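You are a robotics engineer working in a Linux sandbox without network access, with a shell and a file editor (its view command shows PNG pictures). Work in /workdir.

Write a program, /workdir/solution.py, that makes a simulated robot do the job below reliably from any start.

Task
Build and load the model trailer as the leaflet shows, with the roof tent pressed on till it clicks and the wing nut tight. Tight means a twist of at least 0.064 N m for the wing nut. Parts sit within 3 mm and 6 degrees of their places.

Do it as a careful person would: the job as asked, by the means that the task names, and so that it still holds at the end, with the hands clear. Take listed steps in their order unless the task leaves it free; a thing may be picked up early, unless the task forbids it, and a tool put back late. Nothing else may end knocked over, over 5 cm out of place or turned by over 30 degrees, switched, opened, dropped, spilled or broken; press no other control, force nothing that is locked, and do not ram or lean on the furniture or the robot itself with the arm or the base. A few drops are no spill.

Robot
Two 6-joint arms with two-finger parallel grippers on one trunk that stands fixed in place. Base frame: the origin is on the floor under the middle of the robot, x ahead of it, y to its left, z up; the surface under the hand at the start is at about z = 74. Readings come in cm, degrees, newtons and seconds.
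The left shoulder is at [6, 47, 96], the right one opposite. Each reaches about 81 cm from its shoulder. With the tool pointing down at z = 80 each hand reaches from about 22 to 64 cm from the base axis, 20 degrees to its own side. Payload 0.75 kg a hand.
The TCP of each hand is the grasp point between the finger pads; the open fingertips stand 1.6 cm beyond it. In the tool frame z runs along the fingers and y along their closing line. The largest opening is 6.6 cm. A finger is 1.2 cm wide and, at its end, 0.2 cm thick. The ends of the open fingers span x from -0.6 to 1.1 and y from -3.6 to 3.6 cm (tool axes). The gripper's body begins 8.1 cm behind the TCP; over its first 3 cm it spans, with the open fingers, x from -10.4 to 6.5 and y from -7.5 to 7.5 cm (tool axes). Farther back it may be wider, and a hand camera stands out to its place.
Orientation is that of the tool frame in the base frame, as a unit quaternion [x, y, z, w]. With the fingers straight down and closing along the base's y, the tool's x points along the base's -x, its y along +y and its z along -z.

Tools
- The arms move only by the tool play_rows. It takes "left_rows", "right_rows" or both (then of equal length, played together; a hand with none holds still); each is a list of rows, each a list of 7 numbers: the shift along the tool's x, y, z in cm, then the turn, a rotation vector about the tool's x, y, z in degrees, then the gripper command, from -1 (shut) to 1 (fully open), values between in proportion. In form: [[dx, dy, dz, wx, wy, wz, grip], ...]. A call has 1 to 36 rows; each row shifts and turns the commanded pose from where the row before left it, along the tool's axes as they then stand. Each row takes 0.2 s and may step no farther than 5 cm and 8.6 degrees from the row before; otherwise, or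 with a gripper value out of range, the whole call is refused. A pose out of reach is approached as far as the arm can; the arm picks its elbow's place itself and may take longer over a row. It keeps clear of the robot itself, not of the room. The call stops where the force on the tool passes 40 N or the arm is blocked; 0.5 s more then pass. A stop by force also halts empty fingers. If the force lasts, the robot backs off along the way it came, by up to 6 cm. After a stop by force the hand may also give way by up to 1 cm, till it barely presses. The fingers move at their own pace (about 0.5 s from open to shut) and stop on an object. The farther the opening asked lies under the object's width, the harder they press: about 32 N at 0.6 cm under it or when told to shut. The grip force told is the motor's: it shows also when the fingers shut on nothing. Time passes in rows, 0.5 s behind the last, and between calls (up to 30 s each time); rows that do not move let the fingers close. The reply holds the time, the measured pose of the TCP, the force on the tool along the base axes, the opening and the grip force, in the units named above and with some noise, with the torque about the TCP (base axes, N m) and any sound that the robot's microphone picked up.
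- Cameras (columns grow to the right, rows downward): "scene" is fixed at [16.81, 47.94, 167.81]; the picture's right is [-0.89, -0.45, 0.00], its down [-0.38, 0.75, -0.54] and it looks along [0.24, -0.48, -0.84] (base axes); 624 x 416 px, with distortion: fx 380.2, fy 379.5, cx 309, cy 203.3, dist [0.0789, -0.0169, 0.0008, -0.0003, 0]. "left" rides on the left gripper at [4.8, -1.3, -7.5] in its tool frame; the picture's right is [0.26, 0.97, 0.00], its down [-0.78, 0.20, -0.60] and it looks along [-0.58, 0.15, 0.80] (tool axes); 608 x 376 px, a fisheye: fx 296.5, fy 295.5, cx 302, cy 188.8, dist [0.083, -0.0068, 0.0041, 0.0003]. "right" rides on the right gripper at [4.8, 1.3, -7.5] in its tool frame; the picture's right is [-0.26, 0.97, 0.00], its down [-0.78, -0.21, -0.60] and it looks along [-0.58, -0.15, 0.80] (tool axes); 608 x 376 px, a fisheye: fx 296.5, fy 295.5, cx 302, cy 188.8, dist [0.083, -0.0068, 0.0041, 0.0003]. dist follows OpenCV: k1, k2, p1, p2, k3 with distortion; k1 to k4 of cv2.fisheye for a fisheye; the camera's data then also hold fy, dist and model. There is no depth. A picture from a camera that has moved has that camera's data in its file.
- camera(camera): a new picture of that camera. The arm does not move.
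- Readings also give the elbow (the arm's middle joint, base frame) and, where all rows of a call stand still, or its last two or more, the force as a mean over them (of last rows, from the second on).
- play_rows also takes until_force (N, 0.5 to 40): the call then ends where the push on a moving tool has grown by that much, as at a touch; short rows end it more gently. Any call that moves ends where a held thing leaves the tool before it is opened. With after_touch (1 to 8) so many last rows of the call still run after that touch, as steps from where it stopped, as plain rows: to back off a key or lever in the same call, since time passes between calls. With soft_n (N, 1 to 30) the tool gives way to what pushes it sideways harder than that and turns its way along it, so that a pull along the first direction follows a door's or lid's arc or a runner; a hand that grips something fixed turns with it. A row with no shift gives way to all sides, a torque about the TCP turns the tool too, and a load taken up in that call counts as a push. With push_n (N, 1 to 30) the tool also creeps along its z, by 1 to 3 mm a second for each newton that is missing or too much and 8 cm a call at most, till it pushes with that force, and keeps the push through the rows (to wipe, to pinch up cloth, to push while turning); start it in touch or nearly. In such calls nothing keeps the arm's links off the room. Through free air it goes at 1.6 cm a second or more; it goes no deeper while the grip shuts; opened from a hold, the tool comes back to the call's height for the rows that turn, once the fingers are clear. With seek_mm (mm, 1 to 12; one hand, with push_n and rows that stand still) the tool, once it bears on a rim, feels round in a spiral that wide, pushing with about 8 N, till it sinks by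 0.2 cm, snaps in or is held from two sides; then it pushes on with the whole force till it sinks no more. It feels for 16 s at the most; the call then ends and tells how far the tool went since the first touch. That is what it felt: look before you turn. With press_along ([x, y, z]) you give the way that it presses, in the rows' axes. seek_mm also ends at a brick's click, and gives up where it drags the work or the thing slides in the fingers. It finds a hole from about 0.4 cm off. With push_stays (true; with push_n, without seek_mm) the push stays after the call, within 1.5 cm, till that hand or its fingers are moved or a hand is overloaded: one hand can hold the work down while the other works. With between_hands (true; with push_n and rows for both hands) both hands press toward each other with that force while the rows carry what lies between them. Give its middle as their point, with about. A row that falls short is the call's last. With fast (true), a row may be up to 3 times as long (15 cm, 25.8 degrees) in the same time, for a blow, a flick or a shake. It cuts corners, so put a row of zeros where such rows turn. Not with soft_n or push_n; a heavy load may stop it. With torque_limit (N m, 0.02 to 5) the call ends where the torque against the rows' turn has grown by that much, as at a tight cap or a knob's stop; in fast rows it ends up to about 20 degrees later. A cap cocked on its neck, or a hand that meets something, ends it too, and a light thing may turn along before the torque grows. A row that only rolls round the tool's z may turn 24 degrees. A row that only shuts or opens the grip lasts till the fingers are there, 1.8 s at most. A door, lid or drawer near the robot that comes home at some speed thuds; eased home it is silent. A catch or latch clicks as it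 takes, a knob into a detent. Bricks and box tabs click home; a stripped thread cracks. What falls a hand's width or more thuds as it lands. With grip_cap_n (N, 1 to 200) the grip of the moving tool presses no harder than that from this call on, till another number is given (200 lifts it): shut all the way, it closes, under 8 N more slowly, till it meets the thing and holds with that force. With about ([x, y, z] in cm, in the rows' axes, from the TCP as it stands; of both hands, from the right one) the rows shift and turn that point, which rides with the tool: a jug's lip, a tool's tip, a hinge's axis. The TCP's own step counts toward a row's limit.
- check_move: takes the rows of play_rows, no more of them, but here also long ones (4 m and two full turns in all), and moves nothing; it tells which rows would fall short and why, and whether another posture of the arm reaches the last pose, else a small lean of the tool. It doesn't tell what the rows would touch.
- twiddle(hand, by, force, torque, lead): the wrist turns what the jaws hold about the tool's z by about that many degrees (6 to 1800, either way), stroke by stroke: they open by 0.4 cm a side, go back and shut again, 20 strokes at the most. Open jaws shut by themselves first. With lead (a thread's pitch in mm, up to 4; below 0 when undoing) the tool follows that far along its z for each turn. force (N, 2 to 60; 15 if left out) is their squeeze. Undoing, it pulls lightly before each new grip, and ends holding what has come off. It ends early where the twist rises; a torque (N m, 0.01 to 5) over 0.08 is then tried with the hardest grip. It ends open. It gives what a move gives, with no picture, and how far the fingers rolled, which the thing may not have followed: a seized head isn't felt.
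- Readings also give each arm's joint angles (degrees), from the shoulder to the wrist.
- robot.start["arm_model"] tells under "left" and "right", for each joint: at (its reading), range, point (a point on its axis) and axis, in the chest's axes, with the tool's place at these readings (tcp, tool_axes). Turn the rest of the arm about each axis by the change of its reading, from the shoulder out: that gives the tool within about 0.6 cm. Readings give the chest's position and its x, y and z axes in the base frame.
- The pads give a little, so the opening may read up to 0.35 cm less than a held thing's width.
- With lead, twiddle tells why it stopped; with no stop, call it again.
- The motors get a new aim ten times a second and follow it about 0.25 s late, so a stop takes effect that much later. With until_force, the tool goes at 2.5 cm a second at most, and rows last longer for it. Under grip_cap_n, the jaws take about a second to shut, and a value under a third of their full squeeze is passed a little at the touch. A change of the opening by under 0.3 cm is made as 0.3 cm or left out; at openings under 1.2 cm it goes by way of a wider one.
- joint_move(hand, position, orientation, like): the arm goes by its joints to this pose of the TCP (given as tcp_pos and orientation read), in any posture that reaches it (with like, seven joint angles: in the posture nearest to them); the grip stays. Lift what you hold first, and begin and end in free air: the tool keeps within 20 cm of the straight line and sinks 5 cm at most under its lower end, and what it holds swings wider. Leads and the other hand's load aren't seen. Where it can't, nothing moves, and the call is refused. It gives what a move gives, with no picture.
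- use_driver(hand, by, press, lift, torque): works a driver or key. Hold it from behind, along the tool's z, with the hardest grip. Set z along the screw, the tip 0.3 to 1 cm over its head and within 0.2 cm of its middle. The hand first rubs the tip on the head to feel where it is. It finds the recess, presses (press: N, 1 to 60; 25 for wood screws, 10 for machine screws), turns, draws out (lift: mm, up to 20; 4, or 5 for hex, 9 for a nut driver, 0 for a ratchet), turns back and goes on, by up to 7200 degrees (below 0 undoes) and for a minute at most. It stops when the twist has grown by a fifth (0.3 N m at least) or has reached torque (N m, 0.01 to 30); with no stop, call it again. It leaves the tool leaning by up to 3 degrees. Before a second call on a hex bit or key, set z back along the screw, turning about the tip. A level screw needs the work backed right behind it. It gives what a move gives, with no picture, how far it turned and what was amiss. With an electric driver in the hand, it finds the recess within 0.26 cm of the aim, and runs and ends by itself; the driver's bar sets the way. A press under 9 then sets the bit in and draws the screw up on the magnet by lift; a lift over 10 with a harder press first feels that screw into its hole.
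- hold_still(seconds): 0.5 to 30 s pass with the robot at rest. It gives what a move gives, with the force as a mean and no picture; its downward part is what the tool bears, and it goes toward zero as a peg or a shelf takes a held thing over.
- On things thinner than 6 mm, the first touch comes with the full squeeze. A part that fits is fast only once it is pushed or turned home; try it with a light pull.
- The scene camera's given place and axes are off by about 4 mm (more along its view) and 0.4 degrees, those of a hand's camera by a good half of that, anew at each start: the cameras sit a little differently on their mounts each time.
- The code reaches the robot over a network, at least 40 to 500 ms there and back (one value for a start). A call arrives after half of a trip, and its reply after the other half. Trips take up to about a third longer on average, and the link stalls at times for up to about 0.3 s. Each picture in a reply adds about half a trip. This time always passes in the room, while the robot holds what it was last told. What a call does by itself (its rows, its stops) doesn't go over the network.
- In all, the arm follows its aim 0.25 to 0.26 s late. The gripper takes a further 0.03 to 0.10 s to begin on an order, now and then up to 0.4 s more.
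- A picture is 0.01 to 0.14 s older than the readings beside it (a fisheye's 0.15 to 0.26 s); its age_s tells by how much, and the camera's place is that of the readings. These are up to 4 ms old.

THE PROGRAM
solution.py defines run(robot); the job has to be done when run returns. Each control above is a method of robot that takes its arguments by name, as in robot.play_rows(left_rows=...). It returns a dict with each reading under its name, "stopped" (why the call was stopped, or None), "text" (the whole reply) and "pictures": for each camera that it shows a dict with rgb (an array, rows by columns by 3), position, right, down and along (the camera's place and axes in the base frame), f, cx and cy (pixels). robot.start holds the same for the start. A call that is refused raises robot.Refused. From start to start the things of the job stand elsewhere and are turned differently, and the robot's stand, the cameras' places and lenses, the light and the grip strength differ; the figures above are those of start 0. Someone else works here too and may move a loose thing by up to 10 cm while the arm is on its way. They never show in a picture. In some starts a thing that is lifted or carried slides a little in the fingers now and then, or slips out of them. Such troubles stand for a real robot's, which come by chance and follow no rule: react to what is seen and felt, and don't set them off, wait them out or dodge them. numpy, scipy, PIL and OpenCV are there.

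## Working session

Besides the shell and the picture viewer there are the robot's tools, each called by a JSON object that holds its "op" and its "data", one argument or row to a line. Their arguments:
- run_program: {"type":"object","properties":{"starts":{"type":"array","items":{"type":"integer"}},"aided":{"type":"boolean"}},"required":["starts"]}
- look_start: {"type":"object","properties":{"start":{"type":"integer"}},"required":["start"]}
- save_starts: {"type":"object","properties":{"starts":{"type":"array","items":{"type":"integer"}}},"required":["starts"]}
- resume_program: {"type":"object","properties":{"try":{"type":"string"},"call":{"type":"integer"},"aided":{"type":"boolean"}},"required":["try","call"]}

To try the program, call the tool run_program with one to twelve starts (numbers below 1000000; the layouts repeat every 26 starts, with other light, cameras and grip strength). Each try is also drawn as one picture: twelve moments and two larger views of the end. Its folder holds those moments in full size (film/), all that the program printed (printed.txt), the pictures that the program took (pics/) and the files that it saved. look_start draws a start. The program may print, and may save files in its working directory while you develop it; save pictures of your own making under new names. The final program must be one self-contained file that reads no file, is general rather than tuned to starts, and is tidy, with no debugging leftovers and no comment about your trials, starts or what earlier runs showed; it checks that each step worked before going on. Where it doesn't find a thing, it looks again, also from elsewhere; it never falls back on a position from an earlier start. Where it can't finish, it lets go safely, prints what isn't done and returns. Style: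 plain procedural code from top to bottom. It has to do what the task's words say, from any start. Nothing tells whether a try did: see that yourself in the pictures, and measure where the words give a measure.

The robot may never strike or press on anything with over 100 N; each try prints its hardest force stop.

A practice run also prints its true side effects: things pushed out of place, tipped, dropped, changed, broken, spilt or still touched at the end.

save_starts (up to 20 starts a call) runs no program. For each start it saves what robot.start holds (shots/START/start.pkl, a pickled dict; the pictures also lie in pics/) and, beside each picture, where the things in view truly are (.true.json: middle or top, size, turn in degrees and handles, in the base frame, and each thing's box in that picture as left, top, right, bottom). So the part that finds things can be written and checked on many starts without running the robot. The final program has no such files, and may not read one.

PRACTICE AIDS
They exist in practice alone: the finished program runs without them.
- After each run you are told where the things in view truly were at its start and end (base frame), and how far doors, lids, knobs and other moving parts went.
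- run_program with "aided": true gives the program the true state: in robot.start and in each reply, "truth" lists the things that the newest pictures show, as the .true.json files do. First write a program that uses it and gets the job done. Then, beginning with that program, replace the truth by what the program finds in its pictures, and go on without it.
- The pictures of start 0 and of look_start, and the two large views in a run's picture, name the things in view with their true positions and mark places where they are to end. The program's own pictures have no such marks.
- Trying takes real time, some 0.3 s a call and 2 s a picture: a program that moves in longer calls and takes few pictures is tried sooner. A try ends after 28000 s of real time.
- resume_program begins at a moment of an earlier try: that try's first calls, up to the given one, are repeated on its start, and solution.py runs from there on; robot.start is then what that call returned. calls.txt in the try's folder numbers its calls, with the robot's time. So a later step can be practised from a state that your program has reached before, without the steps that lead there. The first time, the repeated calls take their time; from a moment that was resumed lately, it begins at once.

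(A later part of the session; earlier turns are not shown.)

```bash
cd /workdir; ls src dev; wc -l src/*; cat build.py; cat /tmp/ed1.py; cat src/10_geometry.py src/40_arms.py
```

```text
dev:
__pycache__
all_0.pkl
all_1.pkl
all_11.pkl
all_12.pkl
all_13.pkl
all_15.pkl
all_16.pkl
all_17.pkl
all_18.pkl
all_19.pkl
all_2.pkl
all_20.pkl
all_22.pkl
all_24.pkl
all_25.pkl
all_3.pkl
all_4.pkl
all_5.pkl
all_6.pkl
all_7.pkl
all_8.pkl
all_9.pkl
ba5.pkl
ba5b.pkl
ba5c.pkl
bias.py
body.py
body2.py
body3.py
c1.py
c2.py
calib1.py
cam.py
cams5.pkl
col.pkl
col.py
cover.py
d1.py
d2.py
d3.py
dab.py
drv.py
edge1.py
f1.py
f2.py
found_1.pkl
found_11.pkl
found_12.pkl
found_16.pkl
found_17.pkl
found_2.pkl
found_20.pkl
found_22.pkl
found_25.pkl
found_5.pkl
found_7.pkl
found_8.pkl
fz.py
g1.py
h1.py
h2.py
ins.py
ins2.py
jan.py
jd.py
jd2.py
jd3.py
jd4.py
jn.py
jx.py
kin.py
lib.py
map1.py
meas.py
mem.py
mkjobs.py
models_new.py
multi.py
ov.py
p1.txt
p2.txt
plan1.pkl
plan1.py
plan2.py
plan3.py
plan4.py
plan5.py
pv.py
q.py
q1.py
q2.py
q3.py
q4.py
q5.py
q6.py
resurvey.py
rs1.txt
rs2.txt
s1.py
say.py
seq.py
sfm1.pkl
sfm1.py
sfm2.pkl
sfm2.py
sheet.py
src_v1
src_v2
src_v3
src_v4
src_v5
src_v6
st.py
t1.py
t10.py
t11.py
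t12.py
t2.py
t3.py
t4.py
t5.py
t6.py
t7.py
t8.py
t9.py
tail.py
tstat.py
tune.py
tune_a.py
tune_b.py
tune_c.py
tune_d.py
tune_e.py
tune_f.py
w1.py
x_body.py
x_dab.py
x_drop.py
x_far.py
x_fine.py
x_ins.py
x_joint.py
x_joint2.py
x_nut.py
x_steps.py
x_survey.py
x_survey2.py
x_wheel.py
z.py

src:
10_geometry.py
20_shapes.py
25_models.py
30_vision.py
40_arms.py
45_space.py
50_sight.py
55_find.py
60_plan.py
70_hands.py
75_insert.py
80_steps.py
90_job.py
   127 src/10_geometry.py
    94 src/20_shapes.py
   170 src/25_models.py
   179 src/30_vision.py
   167 src/40_arms.py
   127 src/45_space.py
   133 src/50_sight.py
   390 src/55_find.py
   276 src/60_plan.py
   356 src/70_hands.py
   219 src/75_insert.py
   246 src/80_steps.py
    77 src/90_job.py
  2561 total
"""build.py [final] [extra files...]: joins src/ into solution.py"""
import glob, re, sys
final = 'final' in sys.argv
text = ''.join(open(f).read().rstrip() + '\n\n\n' for f in sorted(glob.glob('/workdir/src/*.py')))
if final:
    text = ''.join(l for l in text.splitlines(True) if not re.match(r'\s*(trace|checkpoint|shown)\(', l)).rstrip() + '\n'
else:
    text += ''.join(open(f).read() + '\n\n' for f in sys.argv[1:]) + open('/workdir/dev/tail.py').read()
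compile(text, 'solution.py', 'exec')
open('/workdir/solution.py', 'w').write(text)
print(len(text.splitlines()), 'lines')
import re
def sub(path, old, new, count=1):
    s = open(path).read()
    assert s.count(old) >= 1, (path, old)
    assert count != 1 or s.count(old) == 1, (path, old, s.count(old))
    open(path, 'w').write(s.replace(old, new))
from itertools import chain, product

import cv2
import numpy as np
from scipy.optimize import least_squares
from scipy.spatial import ConvexHull, KDTree
from scipy.spatial.transform import Rotation

# ---------------------------------------------------------------------------------------------
# Frames and cameras. Lengths are in cm, angles in degrees, frames are 4 x 4 matrices.
# ---------------------------------------------------------------------------------------------


def frame(position=(0, 0, 0), rotation=None):
    m = np.eye(4)
    m[:3, 3] = position
    if rotation is not None:
        m[:3, :3] = rotation
    return m


def turn(axis, angle):
    """The frame turned about the x (0), y (1) or z (2) axis."""
    c, s = np.cos(np.radians(angle)), np.sin(np.radians(angle))
    i, j = (axis + 1) % 3, (axis + 2) % 3
    m = np.eye(4)
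    m[i, i], m[i, j], m[j, i], m[j, j] = c, -s, s, c
    return m


def flat(x, y, z, yaw=0.0):
    return frame((x, y, z)) @ turn(2, yaw)


def raised(m, height):
    return frame((0, 0, height)) @ m


def backed(m, distance):
    return m @ frame((0, 0, -distance))


def inverse(m):
    return frame(-m[:3, :3].T @ m[:3, 3], m[:3, :3].T)


def carry(m, points):
    return np.asarray(points, float) @ m[:3, :3].T + m[:3, 3]


def from_twist(d):
    return frame(d[:3], Rotation.from_rotvec(np.radians(d[3:])).as_matrix())


def to_twist(m):
    return np.r_[m[:3, 3], np.degrees(Rotation.from_matrix(m[:3, :3]).as_rotvec())]


def gap(a, b):
    """Distance and angle between two frames."""
    d = to_twist(inverse(a) @ b)
    return np.linalg.norm(d[:3]), np.linalg.norm(d[3:])


def blend(a, b, share):
    return a @ from_twist(share * to_twist(inverse(a) @ b))


def yaw_of(m):
    return np.degrees(np.arctan2(m[1, 0] - m[0, 1], m[0, 0] + m[1, 1]))


def tilt_of(m):
    return np.degrees(np.arccos(np.clip(m[2, 2], -1, 1)))


def unit(v):
    v = np.asarray(v, float)
    return v / (np.linalg.norm(v, axis=-1, keepdims=True) + 1e-12)


def skew(v):
    return np.cross(np.eye(3), v)


def adjoint(m):
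    """Turns a small twist given in the frame m into the same motion in m's parent frame."""
    r = m[:3, :3]
    return np.block([[r, np.radians(skew(m[:3, 3]) @ r)], [np.zeros((3, 3)), r]])


def spread(*sigmas):
    return np.diag(np.square(np.array(sigmas, float)))


def to_pixels(lens, p):
    """Pixels of points given in the camera's frame."""
    k = lens["dist"]
    if lens["model"] == "fisheye":
        r = np.hypot(p[..., 0], p[..., 1]) + 1e-9
        t = np.arctan2(r, p[..., 2])
        s = t * (1 + t**2 * (k[0] + t**2 * (k[1] + t**2 * (k[2] + t**2 * k[3])))) / r
        x, y = p[..., 0] * s, p[..., 1] * s
    else:
        depth = np.maximum(p[..., 2], 1e-3)
        a, b = np.clip(p[..., 0] / depth, -1.3, 1.3), np.clip(p[..., 1] / depth, -1.3, 1.3)
        r2 = a * a + b * b
        s = 1 + r2 * (k[0] + r2 * (k[1] + r2 * k[4]))
        x = a * s + 2 * k[2] * a * b + k[3] * (r2 + 2 * a * a)
        y = b * s + 2 * k[3] * a * b + k[2] * (r2 + 2 * b * b)
    return np.stack([lens["f"] * x + lens["cx"], lens["fy"] * y + lens["cy"]], -1)


def to_rays(lens, pixels):
    """Unit directions, in the camera's frame, of pixels."""
    pixels = np.asarray(pixels, float)
    x, y = (pixels[..., 0] - lens["cx"]) / lens["f"], (pixels[..., 1] - lens["cy"]) / lens["fy"]
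    fisheye = lens["model"] == "fisheye"
    k = lens["dist"][:4] if fisheye else (*lens["dist"][:2], lens["dist"][4], 0)
    d = np.hypot(x, y) + 1e-9
    t = d
    for _ in range(12):
        t = d / (1 + t**2 * (k[0] + t**2 * (k[1] + t**2 * (k[2] + t**2 * k[3]))))
    t = t if fisheye else np.arctan(t)
    return np.stack([x / d * np.sin(t), y / d * np.sin(t), np.cos(t)], -1)


# ---------------------------------------------------------------------------------------------
# The arms. Joint angles are true ones unless they are called "read": true = read + offsets.
# ---------------------------------------------------------------------------------------------
HANDS = ("left", "right")
SHOULDERS = {"left": np.array([6, 47, 96]), "right": np.array([6, -47, 96])}
UPPER_ARM, FOREARM, HAND_LENGTH, ELBOW_BEND = 30.585, 30.0, 19.97, 11.23
JOINT_LIMITS = np.array([(-110, -60, ELBOW_BEND + 14, -110, 12, -168), (110, 67, 160, 110, 120, 168)])
FRICTION_LAG = np.array([0.09, 0.7, 0.27, 0.1, 0.17, 0.1])
LEAST_STEP = np.array([0.04, 0.12, 0.1, 0.1, 0.1, 0.15])
WIDE_OPEN = 6.6


def other_hand(hand):
    return HANDS[hand == "left"]


def elbow_pose(hand, q):
    return frame(SHOULDERS[hand]) @ turn(2, q[0]) @ turn(1, q[1] + ELBOW_BEND) @ frame((0, 0, UPPER_ARM))


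def arm_pose(hand, q):
    """The tool's frame at these joint angles."""
    wrist = elbow_pose(hand, q) @ turn(1, q[2] - ELBOW_BEND) @ frame((0, 0, FOREARM))
    return wrist @ turn(2, q[3]) @ turn(1, q[4]) @ turn(2, q[5]) @ frame((0, 0, HAND_LENGTH))


def arm_joints(hand, poses):
    """Joint angles for one tool frame or many. Out of reach, the elbow comes out straight."""
    wrist = poses[..., :3, 3] - HAND_LENGTH * poses[..., :3, 2] - SHOULDERS[hand]
    waist = np.arctan2(wrist[..., 1], wrist[..., 0])
    bend = np.arccos(np.clip(((wrist**2).sum(-1) - UPPER_ARM**2 - FOREARM**2) / (2 * UPPER_ARM * FOREARM), -1, 1))
    upper = np.arctan2(np.hypot(wrist[..., 0], wrist[..., 1]), wrist[..., 2])
    upper -= np.arctan2(FOREARM * np.sin(bend), UPPER_ARM + FOREARM * np.cos(bend))
    c, s, down, out = np.cos(waist), np.sin(waist), np.cos(upper + bend), np.sin(upper + bend)
    forearm = np.stack([c * down, s * down, -out, -s, c, 0 * c, c * out, s * out, down], -1)
    m = forearm.reshape(*np.shape(c), 3, 3) @ poses[..., :3, :3]
    joints = [waist, upper, bend, np.arctan2(m[..., 1, 2], m[..., 0, 2]),
              np.arccos(np.clip(m[..., 2, 2], -1, 1)), np.arctan2(m[..., 2, 1], -m[..., 2, 0])]
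    return np.degrees(np.stack(joints, -1)) + (0, -ELBOW_BEND, ELBOW_BEND, 0, 0, 0)


def strain(hand, poses):
    """How hard tool frames are for an arm: 0 well inside its ranges, infinite beyond them."""
    joints = arm_joints(hand, poses)
    room = np.minimum(joints - JOINT_LIMITS[0], JOINT_LIMITS[1] - joints) / (10, 10, 30, 40, 20, 20)
    return np.where(room.min(-1) > 0.1, (np.clip(1 - room, 0, 1) ** 2).sum(-1), np.inf)


def read_joints(reply, hand):
    """The joint readings, sharpened by the finer reading of the TCP."""
    mirror = -1 if hand == "left" else 1
    joints = np.delete(reply[hand + "_joint angles"], 2) * (mirror, 1, 1, mirror, 1, mirror)
    here = arm_pose(hand, joints)[:3, 3]
    rates = np.array([arm_pose(hand, joints + step)[:3, 3] - here for step in 0.01 * np.eye(6)]) / 0.01
    return joints + rates @ np.linalg.solve(rates.T @ rates + 0.02 * np.eye(3), reply[hand + "_tcp_pos"] - here)


def new_arm(reply, hand):
    """sense is the way that each joint last ran; bias is where it rests from its target, friction aside."""
    read = read_joints(reply, hand)
    return {"read": read, "aim": arm_pose(hand, read), "offsets": np.zeros(6), "sense": np.ones(6),
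            "bias": np.array([0, 0.4, 0, 0, 0, 0]), "opening": WIDE_OPEN, "width": reply[hand + "_gripper_width"],
            "load": None, "parked": False, "posts": []}


def tool_pose(job, hand):
    arm = job["arms"][hand]
    return arm_pose(hand, arm["read"] + arm["offsets"])


def note_reply(job, reply):
    job["reply"] = reply
    job["snaps"] += "snap" in reply["text"] or "click" in reply["text"]
    for hand, arm in job["arms"].items():
        arm["read"], arm["width"] = read_joints(reply, hand), reply[hand + "_gripper_width"]
        if reply["stopped"]:
            arm["aim"] = arm_pose(hand, arm["read"])
    return not reply["stopped"]


def play(job, hand, aims, **options):
    """Plays rows through these commanded frames. False if a call was stopped."""
    arm, rows, last = job["arms"][hand], [], job["arms"][hand]["aim"]
    grip = float(np.clip(2 * arm["opening"] / WIDE_OPEN - 1, -1, 1))
    for aim in aims:
        distance, angle = gap(last, aim)
        for left in range(int(max(distance / 4.9, angle / 8.5)) + 1, 0, -1):
            step = to_twist(inverse(last) @ aim) / left
            last = last @ from_twist(step)
            rows.append(([*map(float, step), grip], last))
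    for first in range(0, len(rows), 36):
        batch = rows[first:first + 36]
        arm["aim"] = batch[-1][1]
        reply = job["robot"].play_rows(**{hand + "_rows": [row for row, _ in batch]}, **options)
        if not note_reply(job, reply):
            return False
        if "out of reach" in reply["text"]:
            arm["aim"] = arm_pose(hand, arm["read"])
            return False
    return True


def bearing_on(job, hand, force=6):
    """Whether the hand presses down on something, by more than its joints' friction would show."""
    return job["reply"][hand + "_wrist_force"][2] > force


def follow(job, hand, path, free=True, **options):
    """Moves through a list of joint angles. Each target leads its joint by as much as friction holds
    that joint back; a move through free air also measures the joints' bias anew."""
    arm = job["arms"][hand]
    at, target, moved, targets = arm["read"], arm_joints(hand, arm["aim"]), np.zeros(6, bool), []
    for joints in path:
        step = joints - arm["offsets"] - at
        going = (np.abs(step) > LEAST_STEP) | (moved & (step * arm["sense"] > 0))
        turned = going & (step * arm["sense"] < 0)
        arm["sense"] = np.where(turned, -arm["sense"], arm["sense"])
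        lead = arm["sense"] * FRICTION_LAG - arm["bias"]
        if turned.any() and not targets:
            targets.append(np.where(turned, at + lead, target))
        at, moved = np.where(going, at + step, at), moved | going
        target = np.where(going, at + lead, target)
        targets.append(target)
    done = play(job, hand, [arm_pose(hand, joints) for joints in targets + targets[-1:]], **options)
    if done and free and not bearing_on(job, hand):
        arm["bias"] = arm["bias"] + moved * 0.65 * np.clip(arm["read"] - at, -1.5, 1.5)
    return done


def line_path(hand, start, goal, step=2.0):
    """Joint angles along the straight way between two tool frames."""
    distance, angle = gap(start, goal)
    count = int(max(distance / step, angle / (2 * step))) + 1
    return list(arm_joints(hand, np.array([blend(start, goal, (k + 1) / count) for k in range(count)])))


def swing_path(hand, start, goal):
    """Joint angles that change evenly between two sets of them, gently at both ends."""
    marks = [arm_pose(hand, start + (goal - start) * share) for share in np.linspace(0, 1, 7)]
    distance, angle = 6 * np.max([gap(a, b) for a, b in zip(marks, marks[1:])], axis=0)
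    count = int(max(distance / 4.2, angle / 8)) + 1
    shares = np.r_[0.35, 1:count, count - 0.35, count] / count if count > 1 else (0.5, 1)
    return [start + (goal - start) * share for share in shares]


def glide(job, hand, pose, step=2.0, **options):
    return follow(job, hand, line_path(hand, tool_pose(job, hand), pose, step), **options)


def settle(job, hand, pose, tolerance=0.08, tries=3):
    """Brings the tool to rest at a pose in free air."""
    for _ in range(tries):
        distance, angle = gap(tool_pose(job, hand), pose)
        if distance < tolerance and angle < 7 * tolerance:
            break
        if not glide(job, hand, pose, 1.0):
            return False
        if bearing_on(job, hand):
            break
    return True


def set_opening(job, hand, opening, **options):
    job["arms"][hand]["opening"] = opening
    return play(job, hand, [job["arms"][hand]["aim"]] * 2, **options)
```

```bash
cd /workdir; cat src/75_insert.py
```

```text
# ---------------------------------------------------------------------------------------------
# Fitting a held part into its seat, with the idle hand's camera as a witness from the side.
# ---------------------------------------------------------------------------------------------
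PEGGED = ("side", "end", "hoop", "rack")
GATES = {  # the heights over its seat at which a part can catch on the way in; pockets take a part at 0.5
    "mudguard": [1.06], "bottle": [0.65], "side": [1.1], "end": [1.1], "hoop": [2.72, 1.1], "rack": [1.0],
    "wheel": [3.03, 1.9], "tent": [0.35], "nut": [0.78]}
SLACK = {"side": 0.6, "end": 0.6, "hoop": 0.6, "rack": 0.5, "wheel": 0.9, "tent": 0.25, "nut": 0.25}  # else 0.35
ENTERED = {  # the heights over its seat under which a part is past its last gate; 0.33 in a pocket
    "mudguard": 0.83, "bottle": 0.42, "side": 0.65, "end": 0.65, "hoop": 0.65, "rack": 0.55, "wheel": 1.45, "nut": 0.78}
NUDGES = [radius * turn(2, angle)[:2, 0] for radius, angles in
          ((0, (0, 0, 0, 0, 0)), (0.13, (0, 180, 90, 270)), (0, (0, 0)), (0.22, (30, 210, 90, 270, 150, 330)),
           (0.34, (0, 180, 90, 270, 45, 225, 135, 315))) for angle in angles]
NEW_POSTS = (1, 4, 10)  # the attempts at which the witness takes a new post


def feet_of(part):
    points = part["skin"]
    return points[points[:, 2] < points[:, 2].min() + 0.3] * ((0, 0, 1) if part["kind"] == "nut" else 1)


def misses(part, pose, place):
    """How far a part's lowest points lie from their places: the most sideways, and the most upward."""
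    miss = carry(inverse(place) @ pose, feet_of(part)) - feet_of(part)
    return np.linalg.norm(miss[:, :2], axis=1).max(), miss[:, 2].max()


def load_doubt(job, hand):
    """The doubt about a held part's pose over the trailer, as long as only its own hand has seen it."""
    part, pads = job["arms"][hand]["load"], tool_pose(job, hand) @ frame(FINGERTIP)
    return part["doubt"] + spinless(part, seen_from(part["pose"], pads, spread(0.08, 0.06, 0.12, 1.8, 1.0, 0.5)))


def foot_doubt(job, hand, joints):
    """How far off sideways the held part's feet might still be after a picture by the witness at these joint angles."""
    part, witness = job["arms"][hand]["load"], other_hand(hand)
    read = joints - job["arms"][witness]["offsets"]
    view = aim_view(job, {"lens": job["lenses"][witness], "by": witness, "read": read, "width": WIDE_OPEN})
    index = visible_edges(view, part["shape"], part["pose"], holder_blockers(job, hand) + blockers(job, part))
    _, normals, weights, motion = project_edges(view, part["shape"], part["pose"], index)
    rows = np.einsum("ni,nij->nj", normals, motion)
    doubt = np.linalg.inv(rows.T * weights @ rows / 4 + np.linalg.inv(load_doubt(job, hand) + 1e-8 * np.eye(6)))
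    return max(np.sqrt(np.trace(seen_from(frame(foot), np.eye(4), doubt)[:2, :2])) for foot in feet_of(part)[::3])


def post_witness(job, hand, seat):
    """Takes the idle hand to where it best sees the held part over its seat, but not where it has been before."""
    witness, part = other_hand(hand), job["arms"][hand]["load"]
    arm = job["arms"][witness]
    if not arm["parked"]:
        park(job, witness)
    tools = (tool_pose(job, hand), carrying_pose(job, hand, job["trailer"]["pose"] @ seat))
    holder = KDTree(np.vstack([limb_points(job, hand, arm_joints(hand, tool)) for tool in tools]))
    space, fingers = height_map(job), finger_points(job, WIDE_OPEN)[::3]
    rolls = np.array([turn(2, roll) @ turn(1, dip) @ frame(-arm["mount"][:3, 3]) for roll in range(0, 360, 20) for dip in (20, 32)])
    posts = []
    for bearing, slope, distance in product(range(0, 360, 15), (15, 27, 39, 51), (18, 22, 27)):
        eye = backed(flat(*part["pose"][:3, 3], bearing) @ turn(1, 90 + slope), distance)
        costs = strain(witness, eye @ rolls)
        for k in np.argsort(costs)[:min(10, np.isfinite(costs).sum())]:
            pose = eye @ rolls[k]
            joints = arm_joints(witness, pose)
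            if clearance(job, space, raised(pose, -1), fingers) == 3 and holder.query(limb_points(job, witness, joints))[0].min() > 4.5:
                known = sum(np.exp(-(np.linalg.norm(eye[:3, 2] - line) / 0.5) ** 2) for line in arm["posts"])
                posts.append((foot_doubt(job, hand, joints) / 0.015 + costs[k] + 2 * known, pose, eye[:3, 2]))
                break
    for cost, pose, line in sorted(posts, key=lambda post: post[0])[:25]:
        path = travel_path(job, witness, pose)
        if all(holder.query(limb_points(job, witness, joints))[0].min() > 3.5 for joints in path):
            trace("  POST", len(posts), cost, strain(witness, pose), line, np.linalg.norm(pose[:3, 3] - part["pose"][:3, 3]))
            arm.update(parked=False, opening=WIDE_OPEN, posts=arm["posts"] + [line])
            follow(job, witness, path)
            return


def sight_across(job, hand, carrier):
    """Lets the witness look at how the held part stands to the trailer, and corrects the hold by that."""
    arm, trailer = job["arms"][hand], job["trailer"]
    part, base, doubt = arm["load"], trailer["pose"], load_doubt(job, hand)
    relative, view = inverse(base) @ part["pose"], take_view(job, other_hand(hand))
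    if sight_trailer(job, view, carrier, 0.2):
        guess, others = trailer["pose"] @ relative, blockers(job, part)
        fit, wider = (fit_pose(view, part["shape"], guess, doubt * k, others) for k in (1, 9))
        fit = wider if wider["match"] > fit["match"] + 0.08 else fit
        for guess in lengthwise(part, guess) if fit["match"] < 0.68 and part["kind"] in ("side", "end") else ():
            slid = fit_pose(view, part["shape"], guess, 9 * doubt, others)
            fit = slid if slid["match"] > max(0.75, fit["match"] + 0.1) else fit
        trace("   across", fit is wider, fit["match"], fit["count"], to_twist(inverse(trailer["pose"] @ relative) @ fit["pose"]))
        shown(view, part["shape"], fit, "across " + part["name"])
        if fit["match"] > FOUND and fit["count"] > 10:
            relative = inverse(trailer["pose"]) @ fit["pose"]
    move_trailer(job, base)
    part["pose"], arm["hold"] = base @ relative, inverse(tool_pose(job, hand)) @ base @ relative


def sight_both(job, hand, carrier):
    """Looks again at the held part and the trailer under it. False if the part isn't seen."""
    view = look(job, hand)
    if not (holding(job, hand) and sight_load(job, view)):
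        return False
    sight_trailer(job, view, carrier, 0.1)
    if not job["arms"][other_hand(hand)]["parked"]:
        sight_across(job, hand, carrier)
    return True


def height_over(job, hand, place):
    return (inverse(place) @ held_pose(job, hand))[2, 3]


def hover(job, hand, aim, height):
    """Brings the held part to rest so high over its aim, coming down afresh till it hangs true."""
    for attempt in range(5):
        if attempt:
            glide(job, hand, carrying_pose(job, hand, aim, height + 0.5), 0.7)
        settle(job, hand, carrying_pose(job, hand, aim, height), 0.07, 2)
        aside, high = misses(job["arms"][hand]["load"], held_pose(job, hand), raised(aim, height))
        if aside < 0.08 + 0.01 * attempt and abs(high) < 0.25:
            break
    trace("  ready", attempt, aside, to_twist(inverse(aim) @ held_pose(job, hand)))


def lower(job, hand, aim, top, bottom):
    """Lowers the held part from one height over its aim to another by short steps. False as soon as it is blocked."""
    hover(job, hand, aim, top)
    for height in np.linspace(top, bottom, int((top - bottom) / 0.55) + 2)[1:]:
        glide(job, hand, carrying_pose(job, hand, aim, height), 0.3, free=False)
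        trace("  lowered", height, to_twist(inverse(aim) @ held_pose(job, hand)), job["reply"][hand + "_wrist_force"])
        if not holding(job, hand) or height_over(job, hand, aim) > height + 0.45 or bearing_on(job, hand, 15):
            return False
    return True


def press_home(job, hand):
    """Presses the held part straight down. True if it has clicked."""
    arm, down = job["arms"][hand], [float(value) for value in -tool_pose(job, hand)[2, :3]]
    play(job, hand, [arm["aim"]] * 10, push_n=25, press_along=down)
    trace("  pressed", job["snaps"], job["reply"][hand + "_wrist_force"])
    arm["aim"] = arm_pose(hand, arm["read"])
    return job["snaps"] > 0


def lower_in(job, hand, seat, carrier, heights, nudge):
    """Lowers the held part into its seat, with a look at each of the heights and at the end.
    True if it has gone in, False if it hasn't, None if it is out of sight."""
    part, trailer = job["arms"][hand]["load"], job["trailer"]
    settle(job, hand, carrying_pose(job, hand, trailer["pose"] @ seat, heights[0]), 0.1, 2)
    for top, bottom in zip(heights, heights[1:] + [LET_GO.get(part["kind"], 0) - 0.15]):
        if not sight_both(job, hand, carrier):
            return None
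        trace("  over", top, to_twist(inverse(trailer["pose"] @ seat) @ part["pose"]))
        if top < heights[0] and height_over(job, hand, trailer["pose"] @ seat) > top + 0.45:
            return False
        if not lower(job, hand, trailer["pose"] @ seat @ frame((*nudge, 0)), top - 0.15, bottom) and top > heights[-1]:
            return False
    if not sight_both(job, hand, carrier):
        return None
    aside, high = misses(part, part["pose"], trailer["pose"] @ seat)
    trace("  in?", aside, high, to_twist(inverse(trailer["pose"] @ seat) @ part["pose"]))
    entered = aside < SLACK.get(part["kind"], 0.35) and high < ENTERED.get(part["kind"], 0.33)
    return press_home(job, hand) if part["kind"] == "tent" and (entered or job["snaps"]) else entered


def bring_over(job, hand, seat, carrier, height):
    """Carries the held part over its seat and sights both. False if one of them is lost."""
    for _ in range(2):
        if not carry_to(job, hand, job["trailer"]["pose"] @ seat, height):
            break
        view = look(job, hand)
        sight_load(job, view)
        if sight_trailer(job, view, carrier, 0.4):
            return True
        if not search_trailer(job, hand):
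            break
    return False


def insert(job, hand, seat, carrier):
    """Takes the held part to its seat on the trailer and lowers it in. False if it didn't go in."""
    part, trailer, witness = job["arms"][hand]["load"], job["trailer"], other_hand(hand)
    clear = 0.15 - headroom(height_map(job, [part["name"]])[1], carry(trailer["pose"] @ seat, part["skin"]))
    heights = [gate + 0.45 for gate in GATES.get(part["kind"], [0.5])]
    heights = [clear] + heights if clear > heights[0] + 0.6 else [max(clear, heights[0])] + heights[1:]
    if not bring_over(job, hand, seat, carrier, heights[0] + 1.5):
        return False
    job["arms"][witness]["posts"], job["snaps"], outcomes, first = [], 0, [], 0
    for attempt, nudge in enumerate(NUDGES if part["kind"] in PEGGED else NUDGES[:12]):
        if attempt + (part["kind"] in PEGGED) in NEW_POSTS:
            settle(job, hand, carrying_pose(job, hand, trailer["pose"] @ seat, heights[first]), 0.1, 2)
            post_witness(job, hand, seat)
        outcomes.append(lower_in(job, hand, seat, carrier, heights[first:], nudge))
        if outcomes[-1] or not holding(job, hand):
            break
        trace("  MISSED", part["name"], outcomes[-1])
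        first = max(0, sum(height > height_over(job, hand, trailer["pose"] @ seat) + 0.1 for height in heights) - 1)
        glide(job, hand, carrying_pose(job, hand, trailer["pose"] @ seat, heights[first] + 0.25), 0.5, free=False)
        if outcomes[-2:] == [None, None]:
            break
    if not job["arms"][witness]["parked"]:
        park(job, witness)
    return bool(outcomes[-1]) and holding(job, hand)


def put_back(job, hand):
    """Returns the held part to where it was taken from. False if it is lost on the way."""
    part, source = job["arms"][hand]["load"], job["arms"][hand]["source"]
    if not in_holder(job, {**part, "pose": source}):
        return set_down(job, hand, source)
    for nudge in NUDGES[3:] if carry_to(job, hand, source, 2.0) else ():
        settle(job, hand, carrying_pose(job, hand, source, 1.7), 0.1, 2)
        view = look(job, hand)
        sight_load(job, view)
        holder = sight_stock(job, view, part)
        if lower(job, hand, (source if holder is None else holder) @ frame((*nudge, 0)), 1.4, -0.15) or not holding(job, hand):
            break
    if not holding(job, hand):
        return False
    let_go(job, hand, PLAY_TO_TAKE)
    return True
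```

```bash
cd /workdir; cat src/80_steps.py src/90_job.py
```

```text
# ---------------------------------------------------------------------------------------------
# The steps of the job.
# ---------------------------------------------------------------------------------------------
STANDS = [(x, y, yaw) for x in (0, -3, -4.3, -5.2, -5.8, -6.4) for y in (0, -1, -2, -2.8, -3.6, -5)
          for yaw in (10, 5, 0, -10, -20, -26)]
WINGS, WINGS_FREE, WINGS_GRIP = 3.02, 4.2, frame((0, 0, 2.36)) @ turn(2, 90) @ turn(1, 180)
AMPLE_TWIST = 0.13


def reach_costs(job, stands, steps):
    """How hard the places of some steps are to reach with the trailer at each stand."""
    total, space = np.zeros(len(stands)), height_map(job)
    for kind, _, place in steps:
        part, pose = named(job, kind)[0], job["trailer"]["pose"] @ raised(flat(*place), LET_GO.get(kind, 0))
        costs = seat_costs(stands @ flat(*place), part)
        for k in np.flatnonzero(np.isfinite(costs).any((0, 1))):
            costs[..., k] += cramping(job, space, part, pose, k, PLAY_TO_LEAVE)
        total += np.minimum(12, costs[:, 1].min(1) if part["name"] in HOLDERS else costs.min((1, 2)))
    return total


def best_stand(job, home, steps, later):
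    """The free pose near home in which the trailer is easiest to work on, or None if it may stay where it is."""
    here, points = level_trailer(job), job["trailer"]["skin"]
    move_trailer(job, here)
    stands = np.array([here] + [frame((x, y, 0)) @ home @ turn(2, yaw) for x, y, yaw in STANDS])
    costs = reach_costs(job, stands, steps) + 0.3 * reach_costs(job, stands, later)
    costs[1:] += [0.8 + 0.02 * abs(yaw) + 0.5 * (np.hypot(x, y) > 4.8) for x, y, yaw in STANDS]
    space = height_map(job, [thing["name"] for thing in on_trailer(job)])
    shadow = points * (1, 1, 0) + (0, 0, 2.5 - DECK_HEIGHT)
    for k in np.argsort(costs):
        way = [blend(here, stands[k], share) for share in (1, 0.7, 0.4)]
        free = all(headroom(space[1], carry(raised(pose, 0.5), points)) > 0 and headroom(space[3], carry(pose, shadow)) > 0
                   for pose in way)
        if k == 0 or (free and trailer_grasp(job, stands[k])):
            trace("stand", k and STANDS[k - 1], costs[k], costs[0])
            return stands[k] if k else None


def trailer_grasp(job, stand):
    """A hand, its grasp in the trailer's frame and the width there: at a bracket, or later on the near side
    panel, at the point that has farthest to go."""
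    panels = [thing for thing in named(job, "side") if thing["seat"] is not None and thing["seat"][0, 3] < 0]
    handle = panels[0] if panels else job["trailer"]
    grasps, space = handle["grasps"], height_map(job, [handle["name"]])
    poses = [handle["pose"], stand @ handle["seat"]]
    ways = np.linalg.norm(np.subtract(*(carry(pose, grasps["poses"][:, :3, 3]) for pose in poses)), axis=1)
    costs = hold_costs(poses, handle).sum(0)[1] - grasps["costs"] / 2 - ways
    for k in np.argsort(costs)[:np.isfinite(costs).sum()]:
        if clearance(job, space, handle["pose"] @ grasps["poses"][k], finger_points(job, grasps["widths"][k] + 0.9)) > 1:
            return "right", handle["seat"] @ grasps["poses"][k], grasps["widths"][k]
    return None


def draw_trailer(job, stand):
    """Slides the trailer over the board to a stand."""
    trailer = job["trailer"]
    for attempt in range(4):
        distance, angle = gap(level_trailer(job), stand)
        grip = trailer_grasp(job, stand)
        trace("DRAW", distance, angle, to_twist(inverse(stand) @ trailer["pose"]), grip and grip[1][:3, 3], grip and 180 - tilt_of(grip[1]))
        if grip is None or (distance < 0.6 + 0.2 * attempt and angle < 3 + attempt):
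            return
        hand, grasp, width = grip
        job["arms"][hand]["opening"] = WIDE_OPEN
        travel(job, hand, reachable(hand, backed_clear(job, height_map(job), trailer["pose"] @ grasp, 9)))
        if not sight_trailer(job, look(job, hand), "trailer", 0.4):
            search_trailer(job, hand)
            continue
        set_opening(job, hand, width + 0.9)
        glide(job, hand, backed(trailer["pose"] @ grasp, 3.2), 1.5)
        if not (sight_trailer(job, look(job, hand), "trailer", 0.1) and close_on(job, hand, trailer["pose"] @ grasp, width)):
            continue
        hold = inverse(tool_pose(job, hand)) @ level_trailer(job)
        goal = stand @ inverse(hold)
        glide(job, hand, goal, 0.7, free=False)
        short = (goal @ inverse(tool_pose(job, hand)) @ stand)
        trace("  short", to_twist(inverse(stand) @ tool_pose(job, hand) @ hold), job["reply"][hand + "_wrist_force"])
        if gap(short, stand)[0] < 1.5:
            glide(job, hand, flat(*short[:2, 3], stand[2, 3], yaw_of(short)) @ inverse(hold), 0.7, free=False)
        trace("  drawn", to_twist(inverse(stand) @ tool_pose(job, hand) @ hold), job["arms"][hand]["width"], job["reply"][hand + "_wrist_force"])
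        move_trailer(job, tool_pose(job, hand) @ hold)
        glide(job, hand, tool_pose(job, hand), free=False)
        set_opening(job, hand, width + 0.8)
        withdraw(job, hand, 10)
        if not sight_trailer(job, look(job, hand), "trailer", 0.8):
            search_trailer(job, hand)


def roll(job, hand, angle, step, **options):
    """Rolls the tool about its own axis. False if that was stopped."""
    aim, count = job["arms"][hand]["aim"], int(abs(angle) / step) + 1
    return play(job, hand, [aim @ turn(2, angle * (k + 1) / count) for k in range(count)], **options)


def tighten(job, hand, friction):
    """Turns the nut on by small steps. True once its twist is ample, or it pries the fingers round."""
    arm, twists = job["arms"][hand], []
    for _ in range(14):
        play(job, hand, [arm["aim"] @ turn(2, 1.5)] * 3)
        twists.append(job["reply"][hand + "_torque"][2] - friction)
        trace("  twist", twists[-1], arm["width"], arm["read"][5])
        if len(twists) > 1 and (np.mean(twists[-2:]) > AMPLE_TWIST or arm["width"] < arm["held"] - 0.06):
            return True
    return False


def on_stud(job, nut, place):
    local = inverse(job["trailer"]["pose"] @ place) @ nut["pose"]
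    return np.hypot(*local[:2, 3]) < 0.45 and -0.4 < local[2, 3] < 1.1 and tilt_of(local) < 15


def centred(job, nut, place, share):
    """The nut's pose, set upright and moved this share of the way to the stud's axis."""
    local = inverse(job["trailer"]["pose"] @ place) @ nut["pose"]
    return job["trailer"]["pose"] @ place @ flat(*local[:2, 3] * (1 - share), np.clip(local[2, 3], 0.05, 0.6), yaw_of(local))


def wings_grasp(pose, tool):
    return min((pose @ turn(2, flip) @ WINGS_GRIP for flip in (0, 180)), key=lambda grasp: gap(grasp, tool)[1])


def screw_down(job, hand, nut, place):
    """With the open fingers round the nut, runs it down by half turns and tightens it. False if it doesn't come tight."""
    arm, frictions, tight = job["arms"][hand], [job["reply"][hand + "_torque"][2]], False
    for _ in range(18):
        roll(job, hand, -180 * np.floor((arm["read"][5] + 150) / 180), 8)
        nut["pose"], view = centred(job, nut, place, 1), look(job, hand)
        sight_trailer(job, view, "rack", 0.1)
        seen = sight(job, view, nut, 0.15, 3)
        trace("  stroke", seen, (inverse(job["trailer"]["pose"] @ place) @ nut["pose"])[:3, 3], arm["read"][5], frictions[-1], job["reply"]["time"])
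        if seen and not on_stud(job, nut, place):
            break
        nut["pose"] = centred(job, nut, place, 0.5 if seen else 1)
        settle(job, hand, wings_grasp(nut["pose"], view["tool"]), 0.1, 2)
        set_opening(job, hand, 0)
        trace("   regrip", arm["width"], to_twist(inverse(wings_grasp(nut["pose"], view["tool"])) @ tool_pose(job, hand)))
        gripped = abs(arm["width"] - WINGS) < 0.35
        arm.update(hold=inverse(tool_pose(job, hand)) @ nut["pose"], held=arm["width"])
        if gripped and not roll(job, hand, 150 - arm["read"][5], 6, torque_limit=0.06):
            tight = tighten(job, hand, np.clip(np.median(frictions), 0, 0.1))
        nut["pose"] = held_pose(job, hand)
        frictions.append(job["reply"][hand + "_torque"][2])
        set_opening(job, hand, WINGS_FREE)
        if tight or not gripped:
            break
    nut["pose"] = centred(job, nut, place, 1)
    withdraw(job, hand)
    return tight


def sits(job, hand, part, seat, carrier):
    """Looks whether a part that the hand has just left sits at its seat."""
    trailer = job["trailer"]
    left_at = inverse(trailer["pose"]) @ part["pose"]
    for view in chain([look(job, hand)], views_round(job, hand, carry(trailer["pose"], seat[:3, 3]), 17)):
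        if not sight_trailer(job, view, carrier, 0.2):
            continue
        fits = []
        for guess in (left_at, seat):
            part["pose"] = trailer["pose"] @ guess
            fits.append((sight(job, view, part, 0.15, 2), part["pose"]))
        match, part["pose"] = max(fits, key=lambda fit: fit[0])
        aside, high = misses(part, part["pose"], trailer["pose"] @ seat)
        miss = max(aside * min(1, 0.35 / SLACK.get(part["kind"], 0.35)), high)
        trace("  seated?", match, miss, to_twist(inverse(trailer["pose"] @ seat) @ part["pose"]))
        if match and not 0.28 < miss < 0.45:
            return miss <= 0.28
    return False


def fasten(job, hand, place):
    """Starts the held nut on the stud and screws it down. Gives its seat, or None if it isn't tight there."""
    arm, trailer, nut = job["arms"][hand], job["trailer"], job["arms"][hand]["load"]
    roll(job, hand, 150 - arm["read"][5], 8)
    nut["pose"], arm["load"] = held_pose(job, hand), None
    set_opening(job, hand, WINGS_FREE)
    for attempt in range(4):
        if attempt:
            grasp = min((centred(job, nut, place, 1) @ turn(2, flip) @ WINGS_GRIP for flip in (0, 180)),
                        key=lambda grasp: abs(arm_joints(hand, grasp)[5]))
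            travel(job, hand, backed(grasp, 4))
            set_opening(job, hand, WINGS_FREE)
            glide(job, hand, backed(grasp, 0.5), 0.7)
        tight = screw_down(job, hand, nut, place)
        seat = place @ turn(2, yaw_of(inverse(trailer["pose"] @ place) @ nut["pose"]))
        if sits(job, hand, nut, seat, "rack") and tight:
            return seat
        if not on_stud(job, nut, place):
            break
    return None


def put_on(job, move, part, place, carrier):
    """Puts the held part into its seat and leaves it there. Gives that seat, or None if it doesn't sit there."""
    hand, trailer = move["hand"], job["trailer"]
    seat = raised(inverse(level_trailer(job)) @ move["goal"], -LET_GO.get(part["kind"], 0))
    if part["kind"] == "nut":
        seat = min(likenesses(part, place), key=lambda seat: abs(arm_joints(hand, trailer["pose"] @ seat @ move["grasp"])[5] + 135))
    entered = insert(job, hand, seat, carrier)
    if not entered and part["kind"] in PEGGED and holding(job, hand):
        entered = insert(job, hand, seat, carrier)
    if not holding(job, hand):
        withdraw(job, hand)
        if gap(part["pose"], trailer["pose"] @ seat)[0] > 4 or part["kind"] in ("tent", "nut"):
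            search(job, part)
            return None
    elif not entered:
        trace("INSERT FAILED")
        part["failed"].append((hand, move["grasp"]))
        if not put_back(job, hand):
            search(job, part)
        return None
    elif part["kind"] == "nut":
        return fasten(job, hand, place)
    else:
        let_go(job, hand, PLAY_TO_LEAVE)
    return seat if sits(job, hand, part, seat, carrier) else None


def fit_part(job, kind, carrier, place):
    """Brings a part of this kind to its place. False if that can't be done."""
    trailer, place = job["trailer"], flat(*place)
    loose = [part for part in named(job, kind) if part["seat"] is None]
    part = min(loose, key=lambda part: np.inf if part["pose"] is None else gap(part["pose"], trailer["pose"] @ place)[0])
    for _ in range(10):
        if (part["pose"] is None and not search(job, part)) or (kind == "nut" and on_stud(job, part, place)):
            return False
        move_trailer(job, level_trailer(job))
        move = plan_move(job, part, likenesses(part, trailer["pose"] @ raised(place, LET_GO.get(kind, 0))))
        if move is None and not drag_free(job, part):
            trace("NO PLAN", part["name"])
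            return False
        trace("MOVE", part["name"], *((move["hand"], move["then"] == "seat", move["width"], "lean", 180 - tilt_of(part["pose"] @ move["grasp"]), 180 - tilt_of(move["goal"] @ move["grasp"]), move["grasp"][:3, 3], move["goal"][:3, 3], job["reply"]["time"]) if move else ("none", False)))
        if move is None or not take(job, part, move):
            continue
        while move["then"] not in ("seat", "rest") and hand_over(job, move):
            move = move["then"]
        hand = move["hand"]
        if move["then"] == "seat":
            part["seat"] = put_on(job, move, part, place, carrier)
        elif not (holding(job, hand) and (set_down(job, hand, move["goal"]) if move["then"] == "rest" else put_back(job, hand))):
            search(job, part)
        if part["seat"] is not None:
            return True
    return False
# ---------------------------------------------------------------------------------------------
# The job.
# ---------------------------------------------------------------------------------------------
MODELS = {"board": board_model, "trailer": trailer_model, "mudguard": mudguard_model, "tank": tank_model,
          "cooler": cooler_model, "chest": chest_model, "can": can_model, "bottle": bottle_model,
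          "side": side_model, "end": end_model, "hoop": hoop_model, "rack": rack_model, "wheel": wheel_model,
          "tent": tent_model, "nut": nut_model}
STEPS = (  # the leaflet: each part, what carries it, and its place on the trailer (x, y, z, yaw)
    ("mudguard", "trailer", (8, -1, -1.8, 90)), ("mudguard", "trailer", (-8, -1, -1.8, 90)),
    ("tank", "trailer", (0, 5.6, 0, 0)), ("cooler", "trailer", (0, 0, 0, 0)), ("chest", "trailer", (0, -5.6, 0, 0)),
    ("can", "trailer", (2.7, 12.7, -0.6, 90)), ("can", "trailer", (-2.7, 12.7, -0.6, 90)),
    ("bottle", "trailer", (0, 15, -0.6, 0)),
    ("side", "trailer", (5.6, 0, 0, 90)), ("side", "trailer", (-5.6, 0, 0, 90)),
    ("end", "trailer", (0, 9.4, 0, 0)), ("end", "trailer", (0, -9.4, 0, 0)),
    ("hoop", "trailer", (0, 9.4, 0, 0)), ("hoop", "trailer", (0, -9.4, 0, 0)),
    ("rack", "hoop", (0, 0, 7.33, 0)),
    ("wheel", "rack", (0, -5.22, 7.75, 0)), ("tent", "rack", (0, 3.7, 7.8, 90)),
    ("nut", "rack", (0, -5.22, 10.0, 0)))
STAGES = {0: 1, 1: 10, 10: 14, 14: 18}  # the steps before which the trailer may be drawn, and the next such step


def new_job(robot):
    job = {"robot": robot, "reply": robot.start, "gripper": gripper_model(), "things": [], "snaps": 0,
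           "lenses": robot.start["pictures"],
           "arms": {hand: new_arm(robot.start, hand) for hand in HANDS}}
    for kind, model in MODELS.items():
        shape = make_shape(*model(), 0.6 if kind == "board" else 0.3)
        points = None if kind == "board" else skin(shape["solids"], 0.5)
        grasps = grasps_of(kind, points) if kind in GRIPS else None
        for number in range(2 if kind in ("mudguard", "can", "side", "end", "hoop") else 1):
            job["things"].append({"name": f"{kind} {number + 1}", "kind": kind, "shape": shape, "skin": points,
                                  "grasps": grasps, "pose": None, "failed": [], "seat": None})
    job["board"], job["trailer"] = job["things"][:2]
    job["trailer"]["seat"] = np.eye(4)
    for hand in HANDS:
        job["arms"][hand]["mount"] = measure_mount(job, hand, robot.start["pictures"][hand])
    return job


def build(job):
    """Takes the steps in their order, till one of them can't be done."""
    for number, step in enumerate(STEPS):
        if number < len(on_trailer(job)) - 1:
            continue
        checkpoint(job, number)
        if number in STAGES:
            stand = best_stand(job, job["home"], STEPS[number:STAGES[number]], STEPS[STAGES[number]:])
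            if stand is not None:
                draw_trailer(job, stand)
        if not fit_part(job, *step):
            return
    checkpoint(job, len(STEPS))


def finish(job):
    """Puts back what is still held, takes both hands away and tells what is left undone."""
    for hand, arm in job["arms"].items():
        if holding(job, hand):
            put_back(job, hand)
        arm["opening"] = WIDE_OPEN
        park(job, hand)
    left = [kind for kind, *_ in STEPS[len(on_trailer(job)) - 1:]]
    print("Not done: " + ", ".join(left) if left else "The trailer is built: the tent clicked and the wing nut is tight.")


def run(robot):
    job = new_job(robot)
    try:
        views = survey(job) or survey(job)
        if views:
            find_parts(job, views)
            views.clear()
            job["home"] = job["trailer"]["pose"]
            build(job)
    except robot.Refused as refusal:
        print("A move was refused:", refusal)
    finish(job)
```

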